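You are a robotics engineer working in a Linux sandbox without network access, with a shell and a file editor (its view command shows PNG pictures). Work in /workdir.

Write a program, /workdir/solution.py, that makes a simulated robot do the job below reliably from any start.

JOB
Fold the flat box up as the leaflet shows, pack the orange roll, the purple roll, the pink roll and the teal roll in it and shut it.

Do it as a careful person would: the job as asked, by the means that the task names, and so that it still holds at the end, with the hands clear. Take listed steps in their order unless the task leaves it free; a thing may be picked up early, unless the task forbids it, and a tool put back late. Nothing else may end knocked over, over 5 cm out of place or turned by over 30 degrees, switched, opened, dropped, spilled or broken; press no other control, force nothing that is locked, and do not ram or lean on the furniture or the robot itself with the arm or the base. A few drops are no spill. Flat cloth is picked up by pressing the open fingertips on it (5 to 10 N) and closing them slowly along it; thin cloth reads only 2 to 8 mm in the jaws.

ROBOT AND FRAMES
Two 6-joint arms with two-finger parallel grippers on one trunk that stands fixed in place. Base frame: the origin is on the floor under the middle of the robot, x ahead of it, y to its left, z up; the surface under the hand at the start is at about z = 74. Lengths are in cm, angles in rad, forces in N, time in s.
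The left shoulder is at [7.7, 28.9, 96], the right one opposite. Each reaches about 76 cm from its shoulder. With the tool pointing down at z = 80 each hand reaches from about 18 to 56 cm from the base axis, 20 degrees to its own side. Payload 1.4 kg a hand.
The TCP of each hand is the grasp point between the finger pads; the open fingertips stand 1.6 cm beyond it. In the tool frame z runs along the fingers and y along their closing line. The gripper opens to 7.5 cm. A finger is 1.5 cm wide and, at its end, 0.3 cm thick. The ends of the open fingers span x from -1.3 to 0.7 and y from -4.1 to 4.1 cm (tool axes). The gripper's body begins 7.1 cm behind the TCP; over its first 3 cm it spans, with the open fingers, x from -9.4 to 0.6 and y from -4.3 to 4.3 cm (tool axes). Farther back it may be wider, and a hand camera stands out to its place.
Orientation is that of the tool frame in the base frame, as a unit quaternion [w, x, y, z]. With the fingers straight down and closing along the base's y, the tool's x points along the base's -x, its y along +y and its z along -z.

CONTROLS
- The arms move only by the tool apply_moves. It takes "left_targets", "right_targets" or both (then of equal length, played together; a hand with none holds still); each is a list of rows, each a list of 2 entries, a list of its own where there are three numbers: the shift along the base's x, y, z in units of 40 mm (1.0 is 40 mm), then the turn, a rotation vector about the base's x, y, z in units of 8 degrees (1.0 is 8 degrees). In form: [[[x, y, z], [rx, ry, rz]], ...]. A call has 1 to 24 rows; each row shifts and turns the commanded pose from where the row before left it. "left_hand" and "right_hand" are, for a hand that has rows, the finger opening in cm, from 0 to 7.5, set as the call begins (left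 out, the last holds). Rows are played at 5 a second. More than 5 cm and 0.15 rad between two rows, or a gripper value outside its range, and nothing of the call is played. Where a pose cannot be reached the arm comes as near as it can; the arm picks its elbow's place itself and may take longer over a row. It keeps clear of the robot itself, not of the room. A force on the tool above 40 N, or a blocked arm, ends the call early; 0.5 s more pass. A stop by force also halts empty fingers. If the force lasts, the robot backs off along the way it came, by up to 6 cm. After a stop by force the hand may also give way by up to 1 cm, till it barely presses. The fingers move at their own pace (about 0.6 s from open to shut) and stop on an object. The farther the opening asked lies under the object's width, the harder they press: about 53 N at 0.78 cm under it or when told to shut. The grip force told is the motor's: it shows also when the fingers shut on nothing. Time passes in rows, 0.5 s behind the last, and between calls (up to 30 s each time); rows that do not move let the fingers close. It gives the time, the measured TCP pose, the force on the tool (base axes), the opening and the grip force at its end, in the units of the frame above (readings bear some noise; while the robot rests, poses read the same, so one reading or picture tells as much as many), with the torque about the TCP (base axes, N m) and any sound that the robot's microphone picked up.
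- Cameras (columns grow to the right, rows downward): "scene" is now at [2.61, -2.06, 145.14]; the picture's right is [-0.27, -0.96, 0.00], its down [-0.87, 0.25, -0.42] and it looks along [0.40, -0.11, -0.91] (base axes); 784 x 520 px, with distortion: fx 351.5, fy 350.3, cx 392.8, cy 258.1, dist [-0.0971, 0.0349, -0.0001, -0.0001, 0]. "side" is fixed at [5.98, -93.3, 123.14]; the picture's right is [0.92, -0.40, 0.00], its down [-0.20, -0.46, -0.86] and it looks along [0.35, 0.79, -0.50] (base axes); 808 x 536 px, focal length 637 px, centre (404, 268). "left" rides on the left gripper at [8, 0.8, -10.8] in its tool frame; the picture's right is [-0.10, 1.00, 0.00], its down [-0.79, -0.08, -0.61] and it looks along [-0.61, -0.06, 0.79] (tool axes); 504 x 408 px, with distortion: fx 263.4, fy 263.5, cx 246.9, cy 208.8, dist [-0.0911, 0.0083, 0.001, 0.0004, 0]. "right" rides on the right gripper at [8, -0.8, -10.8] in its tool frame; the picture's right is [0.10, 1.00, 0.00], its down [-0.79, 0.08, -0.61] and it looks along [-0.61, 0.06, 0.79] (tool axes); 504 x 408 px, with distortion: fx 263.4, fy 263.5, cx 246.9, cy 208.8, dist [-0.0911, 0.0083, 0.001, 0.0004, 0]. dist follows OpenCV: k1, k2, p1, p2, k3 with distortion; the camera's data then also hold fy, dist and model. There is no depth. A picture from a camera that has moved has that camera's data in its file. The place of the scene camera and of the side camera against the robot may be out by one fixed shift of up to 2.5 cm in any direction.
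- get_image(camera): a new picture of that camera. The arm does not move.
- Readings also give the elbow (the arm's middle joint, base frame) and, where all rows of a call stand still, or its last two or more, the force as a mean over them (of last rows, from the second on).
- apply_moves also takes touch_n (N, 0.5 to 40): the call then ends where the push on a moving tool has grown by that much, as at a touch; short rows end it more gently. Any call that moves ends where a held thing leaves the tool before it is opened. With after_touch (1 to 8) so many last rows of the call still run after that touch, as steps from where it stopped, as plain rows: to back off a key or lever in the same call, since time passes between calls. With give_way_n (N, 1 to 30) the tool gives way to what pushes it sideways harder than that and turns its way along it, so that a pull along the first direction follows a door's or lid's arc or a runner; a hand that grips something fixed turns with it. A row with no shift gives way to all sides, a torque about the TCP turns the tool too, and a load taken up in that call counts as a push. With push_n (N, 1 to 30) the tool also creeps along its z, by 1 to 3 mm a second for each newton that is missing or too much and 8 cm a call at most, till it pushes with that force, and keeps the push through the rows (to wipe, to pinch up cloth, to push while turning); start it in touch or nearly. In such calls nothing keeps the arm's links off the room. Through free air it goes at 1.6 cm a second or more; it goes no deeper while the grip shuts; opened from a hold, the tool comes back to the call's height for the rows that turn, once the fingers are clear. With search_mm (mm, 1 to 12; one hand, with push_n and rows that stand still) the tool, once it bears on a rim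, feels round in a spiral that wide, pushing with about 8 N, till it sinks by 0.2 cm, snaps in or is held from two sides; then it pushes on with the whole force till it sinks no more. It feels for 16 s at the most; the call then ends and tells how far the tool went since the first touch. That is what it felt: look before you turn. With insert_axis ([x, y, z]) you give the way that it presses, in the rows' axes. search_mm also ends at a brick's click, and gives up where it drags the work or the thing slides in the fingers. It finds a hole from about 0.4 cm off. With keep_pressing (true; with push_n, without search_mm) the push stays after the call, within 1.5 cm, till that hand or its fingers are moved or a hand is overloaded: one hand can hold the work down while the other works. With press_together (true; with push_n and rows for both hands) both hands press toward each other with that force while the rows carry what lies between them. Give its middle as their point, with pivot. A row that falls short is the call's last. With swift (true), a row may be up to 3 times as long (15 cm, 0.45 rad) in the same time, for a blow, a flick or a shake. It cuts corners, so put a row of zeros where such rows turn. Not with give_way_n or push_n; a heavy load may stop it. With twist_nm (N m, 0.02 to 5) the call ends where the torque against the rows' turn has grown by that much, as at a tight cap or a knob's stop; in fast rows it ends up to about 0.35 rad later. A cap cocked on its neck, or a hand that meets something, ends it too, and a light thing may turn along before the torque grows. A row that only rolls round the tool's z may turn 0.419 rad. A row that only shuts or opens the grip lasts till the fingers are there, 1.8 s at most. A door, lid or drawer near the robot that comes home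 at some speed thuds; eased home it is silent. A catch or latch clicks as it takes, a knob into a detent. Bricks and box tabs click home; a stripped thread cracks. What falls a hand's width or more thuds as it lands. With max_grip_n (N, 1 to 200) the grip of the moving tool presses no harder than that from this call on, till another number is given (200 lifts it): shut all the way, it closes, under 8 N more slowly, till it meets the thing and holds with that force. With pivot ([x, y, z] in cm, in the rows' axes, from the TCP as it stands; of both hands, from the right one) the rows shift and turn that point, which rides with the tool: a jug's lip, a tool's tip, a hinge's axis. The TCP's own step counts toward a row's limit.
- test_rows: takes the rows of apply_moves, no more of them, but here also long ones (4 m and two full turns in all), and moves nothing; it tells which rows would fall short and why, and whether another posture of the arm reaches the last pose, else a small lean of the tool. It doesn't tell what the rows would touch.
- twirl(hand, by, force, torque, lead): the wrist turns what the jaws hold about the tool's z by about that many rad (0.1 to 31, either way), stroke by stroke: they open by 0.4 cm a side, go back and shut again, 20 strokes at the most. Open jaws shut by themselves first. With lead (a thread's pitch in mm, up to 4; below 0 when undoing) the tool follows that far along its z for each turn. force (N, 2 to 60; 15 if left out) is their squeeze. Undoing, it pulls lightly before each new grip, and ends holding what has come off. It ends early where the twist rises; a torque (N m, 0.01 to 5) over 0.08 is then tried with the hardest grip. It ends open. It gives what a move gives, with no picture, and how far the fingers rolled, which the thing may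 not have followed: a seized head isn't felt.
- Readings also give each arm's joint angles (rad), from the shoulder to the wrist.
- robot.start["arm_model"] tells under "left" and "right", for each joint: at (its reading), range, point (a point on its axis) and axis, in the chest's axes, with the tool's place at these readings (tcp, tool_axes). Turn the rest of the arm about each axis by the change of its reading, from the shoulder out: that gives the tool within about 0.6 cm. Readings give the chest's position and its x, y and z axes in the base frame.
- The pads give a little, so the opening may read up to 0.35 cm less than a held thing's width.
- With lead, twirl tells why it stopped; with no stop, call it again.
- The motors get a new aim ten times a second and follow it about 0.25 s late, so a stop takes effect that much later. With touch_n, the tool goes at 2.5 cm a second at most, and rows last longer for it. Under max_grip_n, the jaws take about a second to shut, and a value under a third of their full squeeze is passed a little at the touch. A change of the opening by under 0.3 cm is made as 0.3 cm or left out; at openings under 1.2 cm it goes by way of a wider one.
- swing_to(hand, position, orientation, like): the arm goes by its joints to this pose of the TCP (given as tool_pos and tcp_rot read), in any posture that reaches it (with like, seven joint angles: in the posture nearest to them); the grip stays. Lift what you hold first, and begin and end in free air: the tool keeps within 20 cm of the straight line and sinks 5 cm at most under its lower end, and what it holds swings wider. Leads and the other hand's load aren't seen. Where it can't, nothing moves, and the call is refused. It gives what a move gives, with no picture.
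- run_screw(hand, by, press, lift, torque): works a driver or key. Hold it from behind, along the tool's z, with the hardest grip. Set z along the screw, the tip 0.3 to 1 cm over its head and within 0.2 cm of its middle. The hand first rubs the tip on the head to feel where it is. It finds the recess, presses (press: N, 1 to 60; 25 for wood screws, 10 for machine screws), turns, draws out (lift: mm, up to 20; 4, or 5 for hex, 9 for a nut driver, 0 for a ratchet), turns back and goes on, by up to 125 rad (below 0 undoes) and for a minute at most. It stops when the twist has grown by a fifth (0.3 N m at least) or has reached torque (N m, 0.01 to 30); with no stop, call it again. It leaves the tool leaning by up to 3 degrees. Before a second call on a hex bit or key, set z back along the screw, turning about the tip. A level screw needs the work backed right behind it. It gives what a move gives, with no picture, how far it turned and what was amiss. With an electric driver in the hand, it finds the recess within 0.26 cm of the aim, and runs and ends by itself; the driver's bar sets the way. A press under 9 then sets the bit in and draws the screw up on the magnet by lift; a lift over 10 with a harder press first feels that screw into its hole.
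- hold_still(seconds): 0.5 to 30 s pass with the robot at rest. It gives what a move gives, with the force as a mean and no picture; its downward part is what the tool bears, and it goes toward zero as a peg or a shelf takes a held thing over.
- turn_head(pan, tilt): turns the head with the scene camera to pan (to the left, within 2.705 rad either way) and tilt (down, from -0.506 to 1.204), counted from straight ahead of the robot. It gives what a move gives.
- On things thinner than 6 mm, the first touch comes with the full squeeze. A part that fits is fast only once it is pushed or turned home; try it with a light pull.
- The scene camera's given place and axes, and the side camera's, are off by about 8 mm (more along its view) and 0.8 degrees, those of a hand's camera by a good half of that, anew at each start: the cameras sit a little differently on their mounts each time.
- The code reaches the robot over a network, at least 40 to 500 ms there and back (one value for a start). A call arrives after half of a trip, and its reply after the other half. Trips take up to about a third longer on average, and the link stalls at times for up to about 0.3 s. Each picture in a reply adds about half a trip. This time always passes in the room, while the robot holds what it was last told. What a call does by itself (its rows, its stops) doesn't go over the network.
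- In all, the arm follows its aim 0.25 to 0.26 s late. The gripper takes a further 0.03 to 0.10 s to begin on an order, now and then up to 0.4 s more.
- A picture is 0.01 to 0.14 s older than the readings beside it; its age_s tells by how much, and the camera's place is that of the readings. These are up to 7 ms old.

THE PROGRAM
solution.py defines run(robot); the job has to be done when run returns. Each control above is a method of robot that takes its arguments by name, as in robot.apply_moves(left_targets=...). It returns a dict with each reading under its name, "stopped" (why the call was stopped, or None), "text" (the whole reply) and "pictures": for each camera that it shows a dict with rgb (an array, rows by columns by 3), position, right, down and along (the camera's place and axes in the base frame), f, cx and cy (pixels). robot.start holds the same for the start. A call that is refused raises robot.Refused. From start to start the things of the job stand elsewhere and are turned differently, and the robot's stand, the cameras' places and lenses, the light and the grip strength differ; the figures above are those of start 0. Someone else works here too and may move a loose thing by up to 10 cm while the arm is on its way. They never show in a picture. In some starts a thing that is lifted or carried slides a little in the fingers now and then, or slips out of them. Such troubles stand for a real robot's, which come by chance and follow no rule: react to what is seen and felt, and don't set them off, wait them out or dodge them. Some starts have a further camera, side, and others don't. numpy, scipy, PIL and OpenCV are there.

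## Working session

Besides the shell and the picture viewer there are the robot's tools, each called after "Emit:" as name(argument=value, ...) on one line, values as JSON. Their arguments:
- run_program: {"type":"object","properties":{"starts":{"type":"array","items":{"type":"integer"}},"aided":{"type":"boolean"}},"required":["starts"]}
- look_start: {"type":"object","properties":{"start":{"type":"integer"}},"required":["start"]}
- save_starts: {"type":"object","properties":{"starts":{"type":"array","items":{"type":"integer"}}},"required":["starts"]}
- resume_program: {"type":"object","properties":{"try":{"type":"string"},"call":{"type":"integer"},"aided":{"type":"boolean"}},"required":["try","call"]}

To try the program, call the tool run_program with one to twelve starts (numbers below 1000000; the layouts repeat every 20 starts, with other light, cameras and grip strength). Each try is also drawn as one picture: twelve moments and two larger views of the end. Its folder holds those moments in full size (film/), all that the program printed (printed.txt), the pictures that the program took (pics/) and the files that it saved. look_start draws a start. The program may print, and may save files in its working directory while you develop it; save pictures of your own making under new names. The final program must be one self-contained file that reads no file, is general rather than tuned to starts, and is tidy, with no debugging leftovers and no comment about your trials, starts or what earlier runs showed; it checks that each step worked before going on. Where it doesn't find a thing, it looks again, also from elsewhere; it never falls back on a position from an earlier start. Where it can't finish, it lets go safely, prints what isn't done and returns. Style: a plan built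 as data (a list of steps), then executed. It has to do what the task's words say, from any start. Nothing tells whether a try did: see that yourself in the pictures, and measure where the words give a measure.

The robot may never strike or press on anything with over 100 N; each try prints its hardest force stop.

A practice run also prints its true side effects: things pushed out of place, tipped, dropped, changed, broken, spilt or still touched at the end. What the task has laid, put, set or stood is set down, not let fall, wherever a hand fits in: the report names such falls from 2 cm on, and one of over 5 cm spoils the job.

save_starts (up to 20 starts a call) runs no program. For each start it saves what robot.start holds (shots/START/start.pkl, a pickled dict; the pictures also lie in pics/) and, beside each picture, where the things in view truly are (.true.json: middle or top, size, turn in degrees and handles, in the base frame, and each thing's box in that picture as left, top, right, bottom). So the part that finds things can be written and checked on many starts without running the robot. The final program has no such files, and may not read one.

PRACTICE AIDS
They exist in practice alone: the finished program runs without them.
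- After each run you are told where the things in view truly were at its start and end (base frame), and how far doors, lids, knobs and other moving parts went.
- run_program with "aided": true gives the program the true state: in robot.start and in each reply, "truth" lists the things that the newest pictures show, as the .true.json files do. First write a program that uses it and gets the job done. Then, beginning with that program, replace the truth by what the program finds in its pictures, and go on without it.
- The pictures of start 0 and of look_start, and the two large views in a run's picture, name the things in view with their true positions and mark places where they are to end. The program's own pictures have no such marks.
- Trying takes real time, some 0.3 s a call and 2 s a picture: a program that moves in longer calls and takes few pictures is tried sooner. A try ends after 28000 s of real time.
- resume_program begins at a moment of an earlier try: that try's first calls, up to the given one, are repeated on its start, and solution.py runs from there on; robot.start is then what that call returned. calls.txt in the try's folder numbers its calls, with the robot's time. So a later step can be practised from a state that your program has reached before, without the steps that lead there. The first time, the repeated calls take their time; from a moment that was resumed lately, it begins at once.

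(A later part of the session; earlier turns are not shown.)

```bash
cd /workdir; cat src/c_robot.py
```

```text
# ---------------------------------------------------------------- moving the arms

STIFFNESS = vec(8000, 8000, 8000, 1000, 1000, 1000)        # of the motors, N cm / rad
FLEX = vec(2, 2, 3, 10, 10, 10) * 1e-5                     # of what the motors do not read, rad / N cm
STICTION = vec(.005, -.003, .016, .0115, .014, .012)       # how far friction lets a joint trail, rad
STICTION_BY_REACH = vec(0, .00065, 0, 0, 0, 0)             # more of it for each cm that the wrist is out
MOST_GIVE, MOST_LEAD = .42, 12                              # an arm that trails by much more counts as blocked, rad and cm
SAG = vec(0, .0025, .005, 0, 0, 0)
PLATFORM = vec(-40, -42, 79), vec(16.6, 42, 86)             # corners of the plate that carries the arms
LEFTMOST = 48                                              # the arms keep to the right of this
TRAY_REACH, TRAY_TOP = 6.4, TABLE + 1.2                    # how far the tray may reach round each roll on it
SURE_TABLE = 25                                            # the table's edge may be hidden; it is nearer than this
NEAREST = 28                                               # the box's middle is kept at least so far from the robot
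PARKED = {"left": vec(.2, -.3, .4, .9, 0, 0), "right": vec(-1, -.3, .4, .9, 0, 0)}
ERRORS = {"left": slice(3, 9), "right": slice(9, 15), "scene": slice(15, 21)}


class Stopped(Failed):
    """The robot ended a move early."""


def wrench(force, lever=(0, 0, 0)):
    """A force that acts at lever from the TCP."""
    return np.r_[force, np.cross(lever, force)]


def block_distance(points, low, high):
    return np.linalg.norm(np.maximum(np.maximum(low - points, points - high), 0), axis=-1)


def cylinder_distance(points, middle, radius, top):
    out = np.linalg.norm(points[..., :2] - middle, axis=-1) - radius
    return np.hypot(np.maximum(out, 0), np.maximum(points[..., 2] - top, 0))


def leaflet_distance(points, foot, facing):
    offsets = points - foot
    beyond = [offsets @ (cos(30) * facing + sin(30) * UP), np.abs(offsets @ np.cross(UP, facing)) - 23, offsets[..., 2] - 32]
    return np.linalg.norm(np.maximum(beyond, 0), axis=0)


class Arm(Linkage):
    """One arm. Its true joints are the read ones plus an offset that the hand camera measures."""

    def __init__(self, name, start):
        points = np.array(start["arm_model"][name]["point"]) @ np.array(start["chest axes"]) + start["chest position"]
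        super().__init__(vec(*points[0, :2], points[1, 2]))
        self.name = name
        self.offset = np.zeros(6)
        self.mounts = []
        self.unsure = False
        self.read(start)
        self.accept()
        (p, R), view = self.reading, View(start["pictures"][name])
        self.camera = R.T @ (view.eye - p), R.T @ view.R
        self.first_view = view

    def read(self, reply):
        w, *xyz = reply[self.name + "_tcp_rot"]
        self.reading = vec(*reply[self.name + "_tool_pos"]), Rotation.from_quat([*xyz, w]).as_matrix()
        self.felt = vec(*reply[self.name + "_force"], *np.multiply(reply[self.name + "_torque"], 100))
        self.opening = reply[self.name + "_opening"]
        self.squeeze = reply[self.name + "_finger_force"]

    def accept(self):
        """Take the measured pose as the commanded one, as the robot does after a stop."""
        self.told = self.reading
        self.aim = self.joints(*self.reading)
        self.slack, self.trim, self.load = np.zeros((3, 6))

    @property
    def q(self):
        q = self.joints(*self.reading) + self.offset
        torque = self.jacobian(q).T @ self.felt
        friction = 1.15 * self.stiction(q) * STIFFNESS
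        return q + FLEX * (torque - np.clip(torque, -friction, friction))

    @property
    def now(self):
        return self.pose(self.q)

    @property
    def tip(self):
        p, R = self.now
        return p + TIP * R[:, 2]

    @property
    def goal(self):
        return self.aim + self.offset

    def lens(self, pose):
        """The hand camera as it would be with the open hand at a pose."""
        lens = copy.copy(self.first_view)
        lens.eye, lens.R = pose[0] + pose[1] @ self.camera[0], pose[1] @ self.camera[1]
        lens.cover(*(part[:-4] for part in self.balls(self.joints(*pose), WIDE)))
        return lens

    def pinches(self):
        return .08 < self.opening < .9

    def stiction(self, q):
        return STICTION + STICTION_BY_REACH * max(np.linalg.norm((self.frames(q)[0][4] - self.base)[:2]), 8)

    def margin(self, q, spare=STRETCHED):
        """How far joints are from their limits; negative where they cannot be reached."""
        q = q - self.offset
        return np.minimum(q - LOWEST - spare, HIGHEST - q).min(-1)

    def raised(self, q, by):
        """Joints that have the hand higher up, its fingers swung outward where the reach asks for it."""
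        p, R = self.pose(q)
        options = [self.joints(p + UP * by, turn(np.cross(p - self.base, UP) / 45, lean) @ R) for lean in (0, 6, 15, 30, 50)]
        return next((o for o in options if self.margin(o) > .02), q)

    def give(self, q, load):
        """How far the joints yield to a load that the hand exerts."""
        places, axes, p, _ = self.frames(q)
        return (np.cross(axes, p[..., None, :] - places) @ load[:3] + axes @ load[3:]) * (1 / STIFFNESS + FLEX)

    def lead(self, q, load):
        """How far the hand has to be sent beyond its place to exert a load."""
        return np.linalg.norm(self.jacobian(q)[:3] @ self.give(q, load))

    def command(self, q, load):
        """The pose to command so that the arm, for all its friction, gets to joints q and exerts load there."""
        aim = q - self.offset
        self.slack = np.clip(self.slack + 400 * (aim - self.aim), -1, 1)
        self.aim, self.load = aim, load
        lead = self.give(q, load) + self.slack * self.stiction(q)
        lead /= max(1, np.abs(lead).max() / MOST_GIVE, np.linalg.norm(self.jacobian(q)[:3] @ lead) / MOST_LEAD)
        ahead = aim + lead - SAG + self.trim
        self.told = self.pose(np.clip(ahead, LOWEST + .004, HIGHEST - .004))
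        return self.told


class Robot:
    """The two arms, and what is known of the things round them."""

    def __init__(self, api):
        self.api = api
        self.arms = {name: Arm(name, api.start) for name in HANDS}
        self.box = None
        self.brink = SURE_TABLE
        self.leaflet = None
        self.bracing = None
        self.carrying = None
        self.rolls = {}
        self.tray = []
        self.packed = set()
        self.clicks = 0
        self.wary = 0       # further room to the robot itself, once its own guard has stepped in
        self.scene_error = np.zeros(6)
        self.doubt = np.diag(np.r_[np.zeros(15), 1.5, 1.5, 1.5, .012, .012, .012] ** 2)
        for name, arm in self.arms.items():
            J = arm.jacobian(arm.q)[:3]
            self.doubt[ERRORS[name], ERRORS[name]] = np.linalg.inv(np.diag(np.radians([1.5, 3, 3, 4, 2.5, 2.5]) ** -2) + J.T @ J)

    def take(self, reply):
        for arm in self.arms.values():
            arm.read(reply)
        self.clicks += str(reply.get("heard")).count("click")
        return reply

    def play(self, paths, grips=None, loads=None, squeeze=None, wait=0, again=2):
        """Play joint paths, one row a point. A hand's load grows to the given one over the first rows."""
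        count = max(map(len, paths.values())) + wait
        poses = {}
        for name, path in paths.items():
            arm = self.arms[name]
            if arm.margin(np.array(path), 0).min() < -.05:
                raise Failed(f"the {name} arm cannot reach there")
        for name, path in paths.items():
            arm = self.arms[name]
            before, after = arm.load, (loads or {}).get(name, np.zeros(6))
            shares = np.minimum(1, np.arange(1, count + 1) / min(4, count))[:, None]
            ramp = after if np.ndim(after) == 2 else before + (after - before) * shares
            poses[name] = [arm.told] + [arm.command(path[min(i, len(path) - 1)], ramp[min(i, len(ramp) - 1)])
                                        for i in range(count)]
        rows = {name: [] for name in paths}
        for i in range(count):
            steps = {name: (p[i + 1][0] - p[i][0], rotation_vector(p[i + 1][1] @ p[i][1].T)) for name, p in poses.items()}
            parts = 1 + int(max(max(np.linalg.norm(a) / 4.5, np.linalg.norm(b) / .14) for a, b in steps.values()))
            for name, (a, b) in steps.items():
                rows[name] += [[list(a / 4 / parts), list(np.degrees(b) / 8 / parts)]] * parts
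        options = {name + "_hand": float(np.clip(width, 0, 7.5)) for name, width in (grips or {}).items()}
        if squeeze:
            options["max_grip_n"] = squeeze
        beyond = max(np.linalg.norm(arm.told[0] - arm.pose(arm.aim)[0]) for arm in map(self.arms.get, paths))
        size = 24 if beyond < 7.5 else 2
        for i in range(0, max(map(len, rows.values())), size):
            reply = self.take(self.api.apply_moves(**{n + "_targets": r[i:i + size] for n, r in rows.items()}, **options))
            options = {}
            stop = reply["stopped"] or next((line for line in reply["text"].splitlines() if "commanded pose is now" in line), None)
            trouble = stop or next((f"{k}: {v}" for k, v in reply.items() if "out of reach" in k), None)
            if trouble:
                break
        else:
            return reply
        jolt = "force on the tool" in trouble and all(np.linalg.norm(self.arms[name].felt[:3]) < 12 for name in paths)
        self.recover(trouble, bool(stop), paths)
        if not again or not (jolt or "left the tool" in trouble):
            raise Stopped(trouble)
        rest = {name: path[np.abs(np.array(path) - self.arms[name].q).sum(1).argmin():] for name, path in paths.items()}
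        return self.play(rest, grips, loads, squeeze, wait, again - 1)

    def recover(self, trouble, both, paths):
        """Take up the commands again after a stop, and with them the press of a hand that held the box."""
        holder = self.bracing if both and self.bracing and self.bracing.name not in paths else None
        hold = holder and (holder.goal, holder.load)
        self.wary += .6 * ("would meet" in trouble)
        for name, arm in self.arms.items():
            if both or name in paths or name in trouble:
                arm.accept()
                arm.unsure |= "reach" in trouble
        for share in (.5, 1) if holder else ():
            self.play({holder.name: [hold[0]]}, loads={holder.name: share * hold[1]}, wait=2)

    def move(self, arm, *poses, step=1.5, swing=5, grip=None, load=None, **options):
        """Move one hand through poses on straight lines, by step cm or swing degrees a row at most."""
        path, last = [], arm.pose(arm.goal)
        for pose in poses or [last]:
            angle = np.degrees(np.linalg.norm(rotation_vector(pose[1] @ last[1].T)))
            count = max(1, int(np.ceil(max(np.linalg.norm(pose[0] - last[0]) / step, angle / swing))))
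            path += [arm.joints(*between(last, pose, (i + 1) / count)) for i in range(count)]
            last = pose
        return self.play({arm.name: path}, None if grip is None else {arm.name: grip},
                         None if load is None else {arm.name: load}, **options)

    def settle(self, arm, within=.12, tries=4, most=.03):
        """Trim the command until the hand is where it was sent."""
        for _ in range(tries):
            error = arm.goal - arm.q
            effects = arm.jacobian(arm.q, arm.tip) * error * vec(1, 1, 1, 8, 8, 8)[:, None]
            if np.linalg.norm(effects.sum(1)) < within:
                return
            wrong = np.linalg.norm(effects, axis=0) > within / 2
            arm.trim = np.clip(arm.trim + error * (wrong & (arm.slack * np.sign(error) > .9)), -most, most)
            arm.slack = np.where(wrong, np.sign(error), arm.slack)
            self.move(arm, load=arm.load, wait=1)

    def land(self, arm, pose, gap=.6):
        """Lower the hand in short steps until it touches; how much higher than pose it does."""
        self.move(arm, lifted(pose, gap), step=.5, wait=1)
        for height in np.arange(gap, -2.5, -.3):
            above = (arm.tip - pose[0] - TIP * pose[1][:, 2])[2]
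            if arm.felt[2] > 5.5 or above > height + .85:
                return above
            self.move(arm, lifted(pose, height - .3), wait=1)
        raise Failed("the fingers found nothing to stand on")

    def lower(self, arm, pose, top, free):
        """Bring the hand down to a pose. Friction turns a sideways correction into a swerve, so the hand makes none
        below the height free: it comes down that far from the height top until it is on its mark."""
        aim = pose[0]
        for _ in range(4):
            self.move(arm, *(lifted((aim, pose[1]), height) for height in (top, free)), step=.6, wait=1)
            stray = arm.tip - (pose[0] + free * UP + TIP * pose[1][:, 2])
            if abs(stray @ pose[1][:, 1]) < .22 and np.linalg.norm(stray) < .5:
                break
            aim = pose[0] + np.clip(aim - pose[0] - .8 * stray, -1, 1) * vec(1, 1, .6)
        self.move(arm, (aim, pose[1]), step=.5, wait=1)

    def rise(self, arm, by=5):
        """Lift the hand. Shut fingers open a little, since card that they have been pressed on may cling to them."""
        path = [arm.raised(arm.goal, height) for height in np.linspace(0, by, int(by) + 1)[1:]]
        self.play({arm.name: path}, {arm.name: 1.3} if arm.opening < .08 else None)

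    def other(self, arm):
        return self.arms["left" if arm.name == "right" else "right"]

    def clearance(self, arm, q, opening, box=None, touching=(), other=True, press=0, graze=1):
        """How far the arm stays from everything at joints q. The fingers may be on the panels named in touching."""
        centres, radii = arm.balls(q, opening)
        soft = centres[..., 2:] - TABLE
        if box or self.box:
            soft = np.concatenate([soft, (box or self.box).distances(centres)], -1)
        if touching:
            soft[..., :2 * len(FINGER_BALLS), :] += np.where(np.isin(["base"] + NAMES, ["base", *touching]), np.inf, graze)
        soft = soft.min(-1)
        as_told = arm.balls(q - arm.offset + arm.give(q, wrench(-1.2 * press * UP)), opening)[0]
        gaps = [soft, np.minimum(block_distance(centres, *PLATFORM), block_distance(as_told, *PLATFORM)) - .7 - self.wary]
        own = np.linalg.norm(centres[..., None, :] - centres[..., None, UPPER_BALLS, :], axis=-1).min(-1) - 6.5
        own[..., UPPER_BALLS.start:UPPER_BALLS.stop + 7] = np.inf
        gaps += [own, LEFTMOST - centres[..., 1]]
        if self.leaflet:
            gaps.append(leaflet_distance(centres, *self.leaflet))
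        if "rolls" not in touching:
            gaps += [cylinder_distance(centres, place, TRAY_REACH - .8, TRAY_TOP) for place in self.tray]
        for place in self.rolls.values():
            gaps.append(cylinder_distance(centres, place, ROLL_RADIUS + .8 * ("rolls" not in touching), ROLL_FLOOR + ROLL_HEIGHT))
            gaps[-1][..., :2 * len(FINGER_BALLS)] += np.inf if "rolls" in touching else 0
        if other is not False:
            partner = self.other(arm)
            joints, width = (partner.goal[None], partner.opening) if other is True else (other, WIDE)
            places, sizes = partner.balls(joints, width)
            places, sizes = places.reshape(-1, 3), np.tile(sizes, len(places))
            squares = (centres ** 2).sum(-1)[..., None] + (places ** 2).sum(-1) - 2 * centres @ places.T
            gaps.append((np.sqrt(np.maximum(squares, 0)) - sizes).min(-1) - 2.7 - self.wary)
        return (np.min(gaps, 0) - radii).min(-1)

    def travel(self, arm, pose, grip=None):
        """Go to a pose through free air, round whatever is in the way."""
        start, end = arm.goal, arm.joints(*pose)
        if arm.margin(end, 0) < -.03:
            raise Failed(f"the {arm.name} arm cannot reach there")
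        width = max(arm.opening, grip or 0)

        def line(*stops):
            return np.concatenate([np.linspace(a, b, 2 + int(np.abs((b - a) * vec(55, 45, 40, 30, 28, 22)).max() / 2.5))[1:]
                                   for a, b in zip(stops, stops[1:])])

        raised = arm.raised
        ends = self.clearance(arm, np.array([start, end]), width)
        routes = [()] + [(raised(start, a), raised(end, b)) for a, b in ((4, 4), (9, 9), (3, 14), (14, 3), (18, 18))]
        random = np.random.default_rng(0)
        for _ in range(150):
            via = np.clip(raised((start + end) / 2, 8) + random.normal(0, .4, 6), LOWEST + .1, HIGHEST - .1)
            routes.append((raised(start, random.uniform(0, 14)), via, raised(end, random.uniform(0, 14))))
        best = -np.inf, None
        for route in routes:
            path = line(start, *route, end)
            steps = np.arange(1, len(path) + 1)
            wanted = np.minimum(2.5, np.minimum(ends[0] - .2 + .2 * steps, ends[1] - .4 + .2 * steps[::-1]))
            spare = (self.clearance(arm, path, width) - wanted).min()
            best = max(best, (spare, path), key=lambda pair: pair[0])
            if spare >= 0:
                break
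        if best[0] < -1.5:
            raise Failed(f"no free way for the {arm.name} hand")
        arm.trim = np.zeros(6)
        self.play({arm.name: best[1]}, None if grip is None else {arm.name: grip}, wait=2)
        if arm.unsure or np.linalg.norm(arm.now[0] - arm.pose(arm.goal)[0]) > 1.9:
            *xyz, w = Rotation.from_matrix(arm.told[1]).as_quat()
            self.take(self.api.swing_to(hand=arm.name, position=list(arm.told[0]), orientation=[w, *xyz]))
            arm.unsure = False

    def park(self, arm):
        self.travel(arm, arm.pose(PARKED[arm.name]), WIDE)

    def make_way(self, arm, poses):
        """Park the other hand if it is near any of these poses and holds no card."""
        partner = self.other(arm)
        q = arm.joints(np.array([p for p, _ in poses]), np.array([R for _, R in poses]))
        centres = [each.balls(joints, WIDE)[0].reshape(-1, 3) for each, joints in ((arm, q), (partner, partner.goal))]
        if np.linalg.norm(centres[0][:, None] - centres[1], axis=-1).min() < 18 and not partner.pinches():
            self.park(partner)

    # ------------------------------------------------------------ looking

    def view(self, camera):
        """A new picture. A hand camera's pose is corrected by all that is known of its arm."""
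        view = View(self.api.get_image(camera=camera)["pictures"][camera])
        if camera in self.arms:
            arm = self.arms[camera]
            place, axes = arm.camera
            arm.reading = placed(view.eye, view.R @ axes.T, place)
            if len(arm.mounts) < 5 and (arm.opening > 5 or not arm.mounts):
                arm.mounts.append(mount_shift(view, arm.reading, arm.opening))
            p, R = arm.now
            view.eye, view.R = p + R @ (place + np.median(arm.mounts, 0)), R @ axes
        else:
            view = view.shifted(self.scene_error)
        balls = [[part[:-4 if name == camera else None] for part in arm.balls(arm.q, arm.opening)]
                 for name, arm in self.arms.items()]
        view.cover(np.vstack([b[0] for b in balls]), np.concatenate([b[1] for b in balls]) + .1)
        view.sort_pixels()
        return view

    def look(self, camera, ranges=None, slid=.6, guesses=None, view=None):
        """Measure the box with a camera, and with it that camera's own errors. Returns the view, placed against the box.

        ranges gives for each crease in doubt the span that its angle may lie in, slid is how far the box may have moved,
        and guesses are boxes to choose from.
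        """
        view, ranges, arm = view or self.view(camera), ranges or {}, self.arms.get(camera)
        tries = []
        for box in guesses or [self.box]:
            link = np.zeros((6, 21))
            link[:, :3] = -np.array([[*X, 0, 0, 0], [*Y, 0, 0, 0], np.radians([*np.cross(UP, view.eye - box.origin), *UP])]).T
            link[:, ERRORS[camera]] = arm.jacobian(arm.q, view.eye) if arm else np.eye(6)
            loose = {name: 3.0 for name in NAMES[1:] if arm and box.angles[name] and name not in ranges}
            for far in (slid, 2.5 + slid):
                doubt = self.doubt + np.diag(np.r_[far, far, 3 * far, np.zeros(18)] ** 2)
                prior = link @ doubt @ link.T + np.diag(vec(.15, .15, .15, .007, .007, .007) ** 2)
                fit = best_fit(view, box, prior, loose, ranges)
                tries.append((fit.score - 8 * (far > slid), box, link, fit, doubt, prior))
                if fit.agree > .8 * fit.count:
                    break
        _, box, link, fit, doubt, prior = max(tries, key=lambda each: each[0])
        looked(self, camera, fit, tries)
        if not fit.good:
            raise Failed("the box is not seen where it should be")
        gain = doubt @ link.T @ np.linalg.inv(prior)
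        change = gain @ fit.change
        self.doubt = doubt - gain @ (prior - fit.spread) @ gain.T
        for name, each in self.arms.items():
            each.offset = each.offset + change[ERRORS[name]]
        self.scene_error = self.scene_error + change[ERRORS["scene"]]
        self.box = Box(box.place + change[:3], {**box.angles, **{name: fit.box.angles[name] for name in ranges}})
        fit.view.eye, fit.view.R = carried((fit.view.eye, fit.view.R), box, self.box, "base")
        return fit.view
```

```bash
cd /workdir; cat src/h_lid.py src/i_slide.py
```

```text
# ---------------------------------------------------------------- the back wall and the lid
# The lid has no catch. The flap is creased only so far that it still springs against the inner wall, which holds the lid.

LID_CREASE, FLAP_CREASE = -12.58, -28.85
SPRUNG_LID, AJAR, TUCKING = 40, 60, 70
CAGE, TUCK_DEPTH = 5, 2      # the jaws' opening round the lid's corner, and the depth of the front fingertip
STYLES = [(lean, flip) for lean in range(-40, 41, 10) for flip in (1, -1)]
RAISED, SHUT = {"back wall": 22, "lid": 1, "flap": 57}, {"back wall": 87, "lid": 94, "flap": 85}
FLAP_OVER, FLAP_REST = vec(112), vec(58)


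def flap_grip(cut):
    """The roll with which the flap's edge is taken, and how deep."""
    roll = np.clip(cut.rests[0] - 40, -25, 0)
    return roll, pinch_depth(cut, roll)


def lid_lifting(cut, depth, most, back=0):
    """The poses of a hand that holds the flap, as the back wall rises to the angle most."""
    box, pose = cut.robot.box, cut.pinch(FLAP_REST, FLAP_REST[0] - 90, depth, back)[0]
    return [carried(pose, box, box.folded({"back wall": wall, "lid": min(wall / 2, 12)}), "lid") for wall in np.arange(0, most + 1, 7.)]


def plan_back(robot):
    cuts = [cut for cut in sections(robot, ["flap"]) if cut.arm.name == "right"]
    roll, depth = flap_grip(cuts[0])

    def rate(cut):
        poses = [cut.pinch(cut.rests, roll, depth, back)[0] for back in (6, 0)] + [cut.pinch(FLAP_OVER, FLAP_OVER[0] - 90, depth)[0]]
        rooms = [cut.room(poses + lid_lifting(cut, depth, 63, back), 3, also=family("back wall")) for back in (0, 4)]
        cut.most = 7 * (np.argmax(np.r_[np.min(rooms, 0), -1] < 0) - 4)
        return cut.most - abs(cut.lean) / 4 - abs(cut.along)

    _, cut = best_of(cuts, rate)
    for most in range(cut.most, 42, -7):
        poses = lid_lifting(cut, depth, most)[::-2] + lid_lifting(cut, depth, most - 28, 4)[-1:]
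        hold = base_hold(robot, cut.arm, poses, 8, (1, 4))
        if hold is not None:
            return (most - 35) / 20, (cut, most, hold)
    return 0, None


def raise_back(robot):
    """Pinch the flap's raised edge, crease the flap, and stand the lid and the back wall up by it."""
    cut, most, hold = planned(robot, plan_back)
    arm, (roll, depth) = cut.arm, flap_grip(cut)
    note("back", arm.name, cut.along, cut.lean, cut.flip, most, round(depth, 1))
    brace(robot, robot.other(arm), hold, 8)
    take_edge(robot, cut, roll, depth, vec(90 + roll), 3)
    over = steer(robot, cut, vec(90 + roll), FLAP_OVER, depth, 3, wait=2)
    steer(robot, cut, over, FLAP_REST, depth, 0)
    path, away = lid_lifting(cut, depth, most), lid_lifting(cut, depth, most, 4)
    for i in range(0, len(path), 4):
        robot.move(arm, *path[i:i + 4], swing=4, wait=1)
    wall = springs_back_to(most) - 5
    back = int(wall / 7)
    robot.move(arm, *path[:back - 1:-1], swing=4, wait=1)
    robot.move(arm, grip=3, wait=3)
    robot.move(arm, away[back], step=1.2)
    robot.box = robot.box.folded({**RAISED, "back wall": wall - 3})
    let_go(robot)
    return arm


def on_lid(box, wall, lid, along, roll, lean, flip, gap=0):
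    """The open hand behind the lid with its front fingertip along from the lid's crease, and the load that closes the lid."""
    box = box.folded({"back wall": wall, "lid": lid})
    gap += max(0, (WIDTH["lid"] - along) * np.tan(np.radians(110 - wall - lid - roll)))
    tip = box.on("lid", (0, LID_CREASE - along, -HALF - gap))
    pose = placed(tip, tool(box.R[:, 1], roll, lean, flip), (.55 * np.sign(lean * flip), flip * (WIDE / 2 + HALF), TIP))
    return pose, wrench(box.turns[NAMES.index("lid")][:, 2] * 18 / along * (wall > 85), tip - pose[0])


def astride_back(lid):
    """The wall's and the lid's angles, the front fingertip's place and the roll, with the rear fingertip on the back wall."""
    alongs = np.arange(4, 9, .02)
    spans = vec(.2, 1.4) + alongs[:, None] * heading(90 - lid) + HALF * heading(180 - lid)
    i = np.abs(np.linalg.norm(spans, axis=1) - WIDE - HALF).argmin()
    return 90, lid, alongs[i], np.degrees(np.arctan2(spans[i, 1], spans[i, 0]))


def on_corner(box, lid, flap, depth, lean, flip, gap=0):
    """The hand round the lid's front corner: one fingertip on the lid, the other against the flap, depth lower down."""
    tilt = np.degrees(np.arcsin(depth / CAGE))
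    down = (depth - HALF + HALF * cos(flap)) / sin(flap)
    past = max(down - WIDTH["flap"], 0)
    out = (down - past) * cos(flap) + HALF * sin(flap) - past * sin(flap) * sin(tilt) / cos(tilt)
    tip = box.folded({"lid": lid + 90 - box.angles["back wall"]}).on("lid", (0, FLAP_CREASE - out - gap, depth - HALF))
    return placed(tip, tool(-box.R[:, 1], tilt + lid - 90, lean, flip), (.55 * np.sign(lean * flip), -flip * CAGE / 2, TIP))


def sweep(box, style):
    """The poses and loads of the hand that stands the back wall up and brings the lid down, from clear of the lid on."""
    wall, lid, forward = box.angles["back wall"], box.angles["lid"], box.R[:, 1]
    if lid > SPRUNG_LID:        # a lid that has been down gives way too easily, so the rear finger has to push the wall
        (p, R), _ = on_lid(box, *astride_back(45), *style)
        path = [((p - back * forward, R), wrench(max(5 - 2 * back, 0) * forward)) for back in (7, 4, 2, 1, 0)]
    else:
        first = min(lid, 10)
        stages = [(a, first, np.interp(a + first, (15, 45), (15.2, 14)), 35) for a in np.linspace(min(wall, 60) - 5, 88, 7)]
        stages += [(90, a, np.interp(a, (12, 50), (14, 5.5)), 33) for a in np.linspace(first + 6, 52, 8)]
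        stages = [stage for stage in stages if stage[0] + stage[1] > wall + lid - 20]
        (p, R), _ = on_lid(box, *stages[0], *style, .5)
        p = p + UP * max(0, TABLE + 1 - (p + R @ vec(0, -style[1] * WIDE / 2, TIP))[2])
        path = [((p, R), np.zeros(6))] + [on_lid(box, *stage, *style) for stage in stages[1:]]
    p, R = path[0][0]
    return [((p - 5 * R[:, 2], R), np.zeros(6))] + path + [on_lid(box, *astride_back(AJAR), *style)]


def tucking_poses(box, style):
    ready = on_corner(box, AJAR + 2, box.angles["flap"], 2.5, *style, .6)
    stages = (TUCKING, 55, 1.6), (TUCKING, 115, TUCK_DEPTH), (85, 120, TUCK_DEPTH), (90, 90, -.1)
    return [lifted(ready, 2.5)] + [on_corner(box, *stage, *style) for stage in stages]


def plan_tuck(robot, backer):
    """The style of the left hand that tucks the flap in, while the right arm is at the joints backer."""
    arm, shut = robot.arms["left"], robot.box.folded({"back wall": 90, "lid": 90})

    def rate(style):
        poses = tucking_poses(robot.box.folded({"back wall": 90}), style)
        room = min(merit(robot, arm, poses, CAGE, box=shut, other=False), merit(robot, arm, poses[:4], CAGE, box=shut, other=backer[None]) + .3)
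        return min(room, 1) * (1.8 - abs(style[0]) / 50)

    return best_of(STYLES, rate)


def plan_lid(robot):
    """The styles of the hands that sweep the lid down and tuck the flap in, and the pose in which the left one stops the box."""
    arm, helper, box = robot.arms["right"], robot.arms["left"], robot.box
    shape = box if box.angles["lid"] > SPRUNG_LID else box.folded(RAISED)

    def poses(style):
        return [pose for pose, _ in sweep(box, style)]

    def rate(style):
        return min(1, merit(robot, arm, poses(style), box=shape, other=False)) * (1.8 - abs(style[0]) / 50)

    rating, style = best_of(STYLES, rate)
    if rating <= 0:
        return 0, None
    q, later = joints_of(arm, poses(style)[::-3]), [box.folded({"back wall": 90, "lid": a}) for a in (45, AJAR, AJAR + 8)]
    other_rating, other_style = plan_tuck(robot, q[0])
    stop = brace_pose(robot, helper, [(x, 9.5, 2.6) for x in (0, -3, 3)], q, 0, later) if other_rating > 0 else None
    return min(rating, other_rating) * (stop is not None), (style, other_style, stop)


def lower_lid(robot, style, stop):
    """With the left hand as a stop before the box, the right one stands the back wall up and brings the lid most of the way down."""
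    arm, helper = robot.arms["right"], robot.arms["left"]
    note("shut", style, ((stop[0] + TIP * stop[1][:, 2] - robot.box.origin) @ robot.box.R).round(1), (stop[1][:, 2] @ robot.box.R).round(1))
    before = stop[0] + 1.5 * robot.box.R[:, 1], stop[1]
    robot.make_way(helper, [stop, lifted(stop, 6)])
    robot.travel(helper, lifted(before, 5), 0)
    robot.move(helper, before, stop, step=1, wait=1)
    wall, lid = (robot.box.angles[name] for name in ("back wall", "lid"))
    if wall + lid < 60:
        robot.travel(arm, placed(robot.box.at((0, -26, 19)), tool(robot.box.R[:, 1], 25, *style)), WIDE)
        robot.look(arm.name, {"back wall": (wall - 20, wall + 15), "lid": (lid - 12, lid + 12)})
    path = sweep(robot.box, style)
    robot.travel(arm, path[0][0], WIDE)
    for pose, load in path[1:]:
        robot.move(arm, pose, load=load, step=.8, wait=1)
    forward = robot.box.R[:, 1]
    robot.move(arm, load=load + wrench(4 * forward), wait=4)
    gap = np.clip((arm.now[0] - pose[0] + TIP * (arm.now[1] - pose[1])[:, 2]) @ forward, .5, 2.2)
    robot.move(arm, (pose[0] + gap * forward, pose[1]), load=load + wrench(forward), wait=3)
    robot.box = Box(robot.box.place + (gap - .5) * forward, {**robot.box.angles, "back wall": 90, "lid": AJAR + 2})
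    robot.move(helper, lifted(before, 1), (before[0] + robot.box.R @ vec(0, 2, 4), stop[1]), step=1)


def tuck_flap(robot, style):
    """The left hand pushes the flap under the lid and lowers it in behind the inner wall, while the right one backs the box."""
    backer, arm = robot.arms["right"], robot.arms["left"]
    flap, forward = np.clip(robot.box.angles["flap"], 40, 58), robot.box.R[:, 1]
    robot.move(arm, lifted(on_corner(robot.box, max(robot.box.angles["lid"], AJAR - 3), flap, 2.3, *style, .6), .5), step=.8, wait=1)
    robot.settle(arm, .35, 2)
    backing = backer.pose(backer.goal)[1] @ vec(0, 0, TIP) - forward * WIDE / 2

    def go(lid, flap, depth, gap, push, press):
        """How far above its aim the rear fingertip stays."""
        trace(round(lid), round(flap), depth, round(push, 1), round(press, 1))
        goal, rear = on_corner(robot.box, lid, flap, depth, *style, gap), vec(0, style[1] * CAGE / 2, TIP)
        inward, down = robot.box.folded({"lid": lid}).turns[NAMES.index("lid")].T[1:]
        loads = {"left": wrench(push * inward, goal[1] @ (rear * vec(1, -1, 1))) + wrench(press * down, goal[1] @ rear),
                 "right": wrench(.7 * push * forward, backing)}
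        paths = {"left": np.linspace(arm.goal, arm.joints(*goal), 5)[1:], "right": [backer.goal]}
        robot.play(paths, None, loads, wait=1)
        return (arm.now[0] - goal[0] + (arm.now[1] - goal[1]) @ rear)[2]

    press, stages = 0, [(flap, 1.6, .6, 0), (68, 1.9, 0, .8), (78, TUCK_DEPTH, -.1, 1.8), (88, TUCK_DEPTH, -.2, 2.8)]
    for push, beyond in ((4.3, .55), (5.5, .8), (6.8, 1.1)):
        for stage in stages + [(100, TUCK_DEPTH, -beyond, force) for force in (push - .8, push)]:
            press = np.clip(press + np.clip(1.5 * go(TUCKING, *stage, press), -1, 1), -4, 3)
        go(76, 100, TUCK_DEPTH, -beyond, push, press + 1)
        tucked = go(82, 100, TUCK_DEPTH, -beyond, push, press + 2.5) < .35 and go(85, 100, 1.1, -beyond, push, press + 3.5) < .9
        if tucked:
            for force in (6, 9, 1):
                go(88, 90, -.1, 0, 0, force)
            break
        stages = []     # the flap's edge stands on the wall top, so it has to be pushed further under
        go(77, 100, TUCK_DEPTH, -beyond, push, press)
    else:
        go(TUCKING, flap, 1.6, .6, 0, 0)
    robot.rise(arm, 7)
    robot.box = robot.box.folded({"lid": 88, "flap": 86} if tucked else {"lid": TUCKING, "flap": flap})
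    return tucked


def shut_lid(robot):
    arm = robot.arms["left"]
    sweeping, style, stop = planned(robot, plan_lid)
    lower_lid(robot, sweeping, stop)
    tucked = False
    for tries in itertools.count():
        robot.travel(arm, tucking_poses(robot.box, style)[0], CAGE)
        robot.look(arm.name, {"lid": (AJAR - 15, 92), "flap": (40, 90)}, 1)
        check(robot, f"tuck {style}")
        if tucked and robot.box.angles["back wall"] + robot.box.angles["lid"] > 165:
            break
        if tries == 3:
            raise Failed("the flap does not go in")
        tucked = tuck_flap(robot, style)
    robot.move(robot.arms["right"], wait=2)
    robot.rise(robot.arms["right"], 8)
    robot.box = robot.box.folded(SHUT)


# ---------------------------------------------------------------- sliding the box to where the arms can work on it

PLACES = np.array([(x, y, angle) for x in np.arange(30, 44, 1.5) for y in range(-32, -5, 2) for angle in range(-45, 21, 5)])
PRESSED = {"left": (("inner wall", 15), ("front wall", 10.6), ("base", 4), ("base", 0)),
           "right": (("flap", -30.3), ("lid", -26), ("lid", -19))}


def table_room(robot, box):
    """How far the card stays from the tray and the leaflet."""
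    owners = EDGE_OWNERS[::6]
    points = np.einsum("nij,nj->ni", box.turns[owners], EDGE_POINTS[::6]) + box.shifts[owners]
    low = points[points[:, 2] < TRAY_TOP + 2]
    rolls = [place for place in robot.rolls.values() if not in_box(robot.box, place)]
    gaps = [np.linalg.norm(low[:, :2] - place, axis=1).min() - TRAY_REACH for place in robot.tray + rolls]
    return min(gaps + [leaflet_distance(points, *robot.leaflet).min() - 2])


def stages_to(box, place, count):
    return [Box(box.place + (place - box.place) * share, box.angles) for share in np.linspace(0, 1, count + 1)]


def apart(a, b):
    """How far apart two places are, with 3 degrees for a cm."""
    return np.linalg.norm((np.asarray(a) - b) * [1, 1, 1 / 3], axis=-1)


def lies_flat(box, name, y):
    return box.on(name, (0, y, 0))[2] < TABLE + HALF + .2


def sliding_holds(robot, place, both):
    """Where the hands press the card to slide it; None if they cannot."""
    box, later, holds, partner = robot.box, stages_to(robot.box, place, 2)[1:], {}, False
    alone = [[(x, 8.3, WALL_TOP) if robot.packed else (x, y) for x in (0, -3, 3)] for y in (0, -4)]
    for name in ("right", "left"):
        arm = robot.arms[name]
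        rows = [[(x, y) for x in (0, -4, 4)] for panel, y in PRESSED[name] if lies_flat(box, panel, y)] if both else alone
        poses = (brace_pose(robot, arm, row, partner, 6, later) for row in rows)
        pose = next((pose for pose in poses if pose is not None), None)
        if pose is not None:
            holds[name] = pose
            partner = joints_of(arm, [carried(pose, box, each, "base") for each in later[:1]])
        if len(holds) == 1 + both:
            return holds
    return None


def slide(robot, place):
    """Press the card with the fingertips and slide it: with both hands where it has to turn."""
    let_go(robot)
    holds = abs(place[2] - robot.box.place[2]) > 4 and sliding_holds(robot, place, True)
    if not holds:
        place = vec(*place[:2], robot.box.place[2])
        holds = sliding_holds(robot, place, False)
    if not holds:
        raise Failed("no way to slide the box")
    note("slide", robot.box.place.round(1), place, {n: ((p + TIP * R[:, 2] - robot.box.origin) @ robot.box.R).round(0) for n, (p, R) in holds.items()})
    arms, before = [robot.arms[name] for name in holds], robot.box
    robot.make_way(arms[0], [lifted(carried(holds[arms[0].name], before, box, "base"), 3) for box in stages_to(before, place, 2)])
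    for arm in arms:
        robot.travel(arm, lifted(holds[arm.name], 5), 0)
    robot.look(arms[0].name)
    boxes = stages_to(robot.box, place, 1 + int(apart(place, before.place) / .45))
    paths, loads = {}, {}
    for arm in arms:
        pose = carried(holds[arm.name], before, robot.box, "base")
        pose = lifted(pose, robot.land(arm, pose, 1))
        poses = [carried(pose, robot.box, box, "base") for box in boxes]
        paths[arm.name] = joints_of(arm, poses)
        loads[arm.name] = wrench(2 * unit(poses[-1][0] - pose[0]) - 6 * UP, TIP * pose[1][:, 2])
        robot.move(arm, pose, load=wrench(-6 * UP, TIP * pose[1][:, 2]), wait=2)
    robot.play(paths, loads=loads, wait=3)
    robot.box = boxes[-1]
    robot.play({arm.name: [arm.goal] for arm in arms}, wait=3)
    for arm in arms:
        robot.rise(arm, 8)
    robot.look(arms[0].name, slid=2)
    robot.rolls.update({colour: robot.box.at((*before.local(place), 0))[:2] for colour, place in robot.rolls.items() if in_box(before, place)})


def suitability(robot, place, needs, floor=0):
    """The lowest rating among plans with the box at a place. Each need gives the creases' angles, a planner and its arguments."""
    imagined, lowest = copy.copy(robot), 1
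    if place[0] < NEAREST:
        return 0
    imagined.bracing = None
    for angles, planner, *arguments in needs:
        imagined.box = Box(place, {**robot.box.angles, **angles})
        lowest = min(lowest, planner(imagined, *arguments)[0])
        if lowest <= floor:
            break
    return lowest


def best_place(robot, needs, wished, floor):
    """The free place that suits these needs best, if one is better than floor. The search spreads from a wished place."""
    box, places = robot.box, PLACES.copy()
    if not lies_flat(box, "lid", -26):
        places[:, 2] = box.place[2]
    tried, best, cramped = np.array([box.place]), (floor, None), min(table_room(robot, box), 0) - .3
    for place in places[np.argsort(apart(places, wished) + .3 * apart(places, box.place))]:
        spacing = 1.4 + len(tried) / 25
        if apart(tried, place).min() < spacing or table_room(robot, Box(place, box.angles)) < 0:
            continue
        if min(table_room(robot, each) for each in stages_to(box, place, 5)[1:-1]) < cramped:
            continue
        tried = np.vstack([tried, place])
        best = max(best, (suitability(robot, place, needs, best[0]), place), key=lambda pair: pair[0])
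        if best[0] >= 1.1 - len(tried) / 100 - .1 or len(tried) > 70:
            break
    return best


def make_room(robot, needs, wished=None, enough=.85):
    """Slide the box to where the coming moves go well, unless they do where it is."""
    rating = suitability(robot, robot.box.place, needs)
    if rating >= enough:
        return
    best, place = best_place(robot, needs, robot.box.place if wished is None else wished, max(rating, 0) * 1.2)
    note("room", [need[1].__name__ for need in needs], round(rating, 2), round(best, 2), place)
    for _ in range(3 if place is not None else 0):
        slide(robot, place)
        if apart(robot.box.place, place) < 1.2 or suitability(robot, robot.box.place, needs) >= .8 * best:
            break


def planned(robot, planner, *arguments):
    """The plan for a move; where there is hardly one, the box is slid first."""
    rating, plan = planner(robot, *arguments)
    if rating < .15 or robot.box.place[0] < NEAREST:
        make_room(robot, [({}, planner, *arguments)])
        rating, plan = planner(robot, *arguments)
    if rating <= 0:
        raise Failed("the arms cannot reach the box as they need to")
    return plan
```

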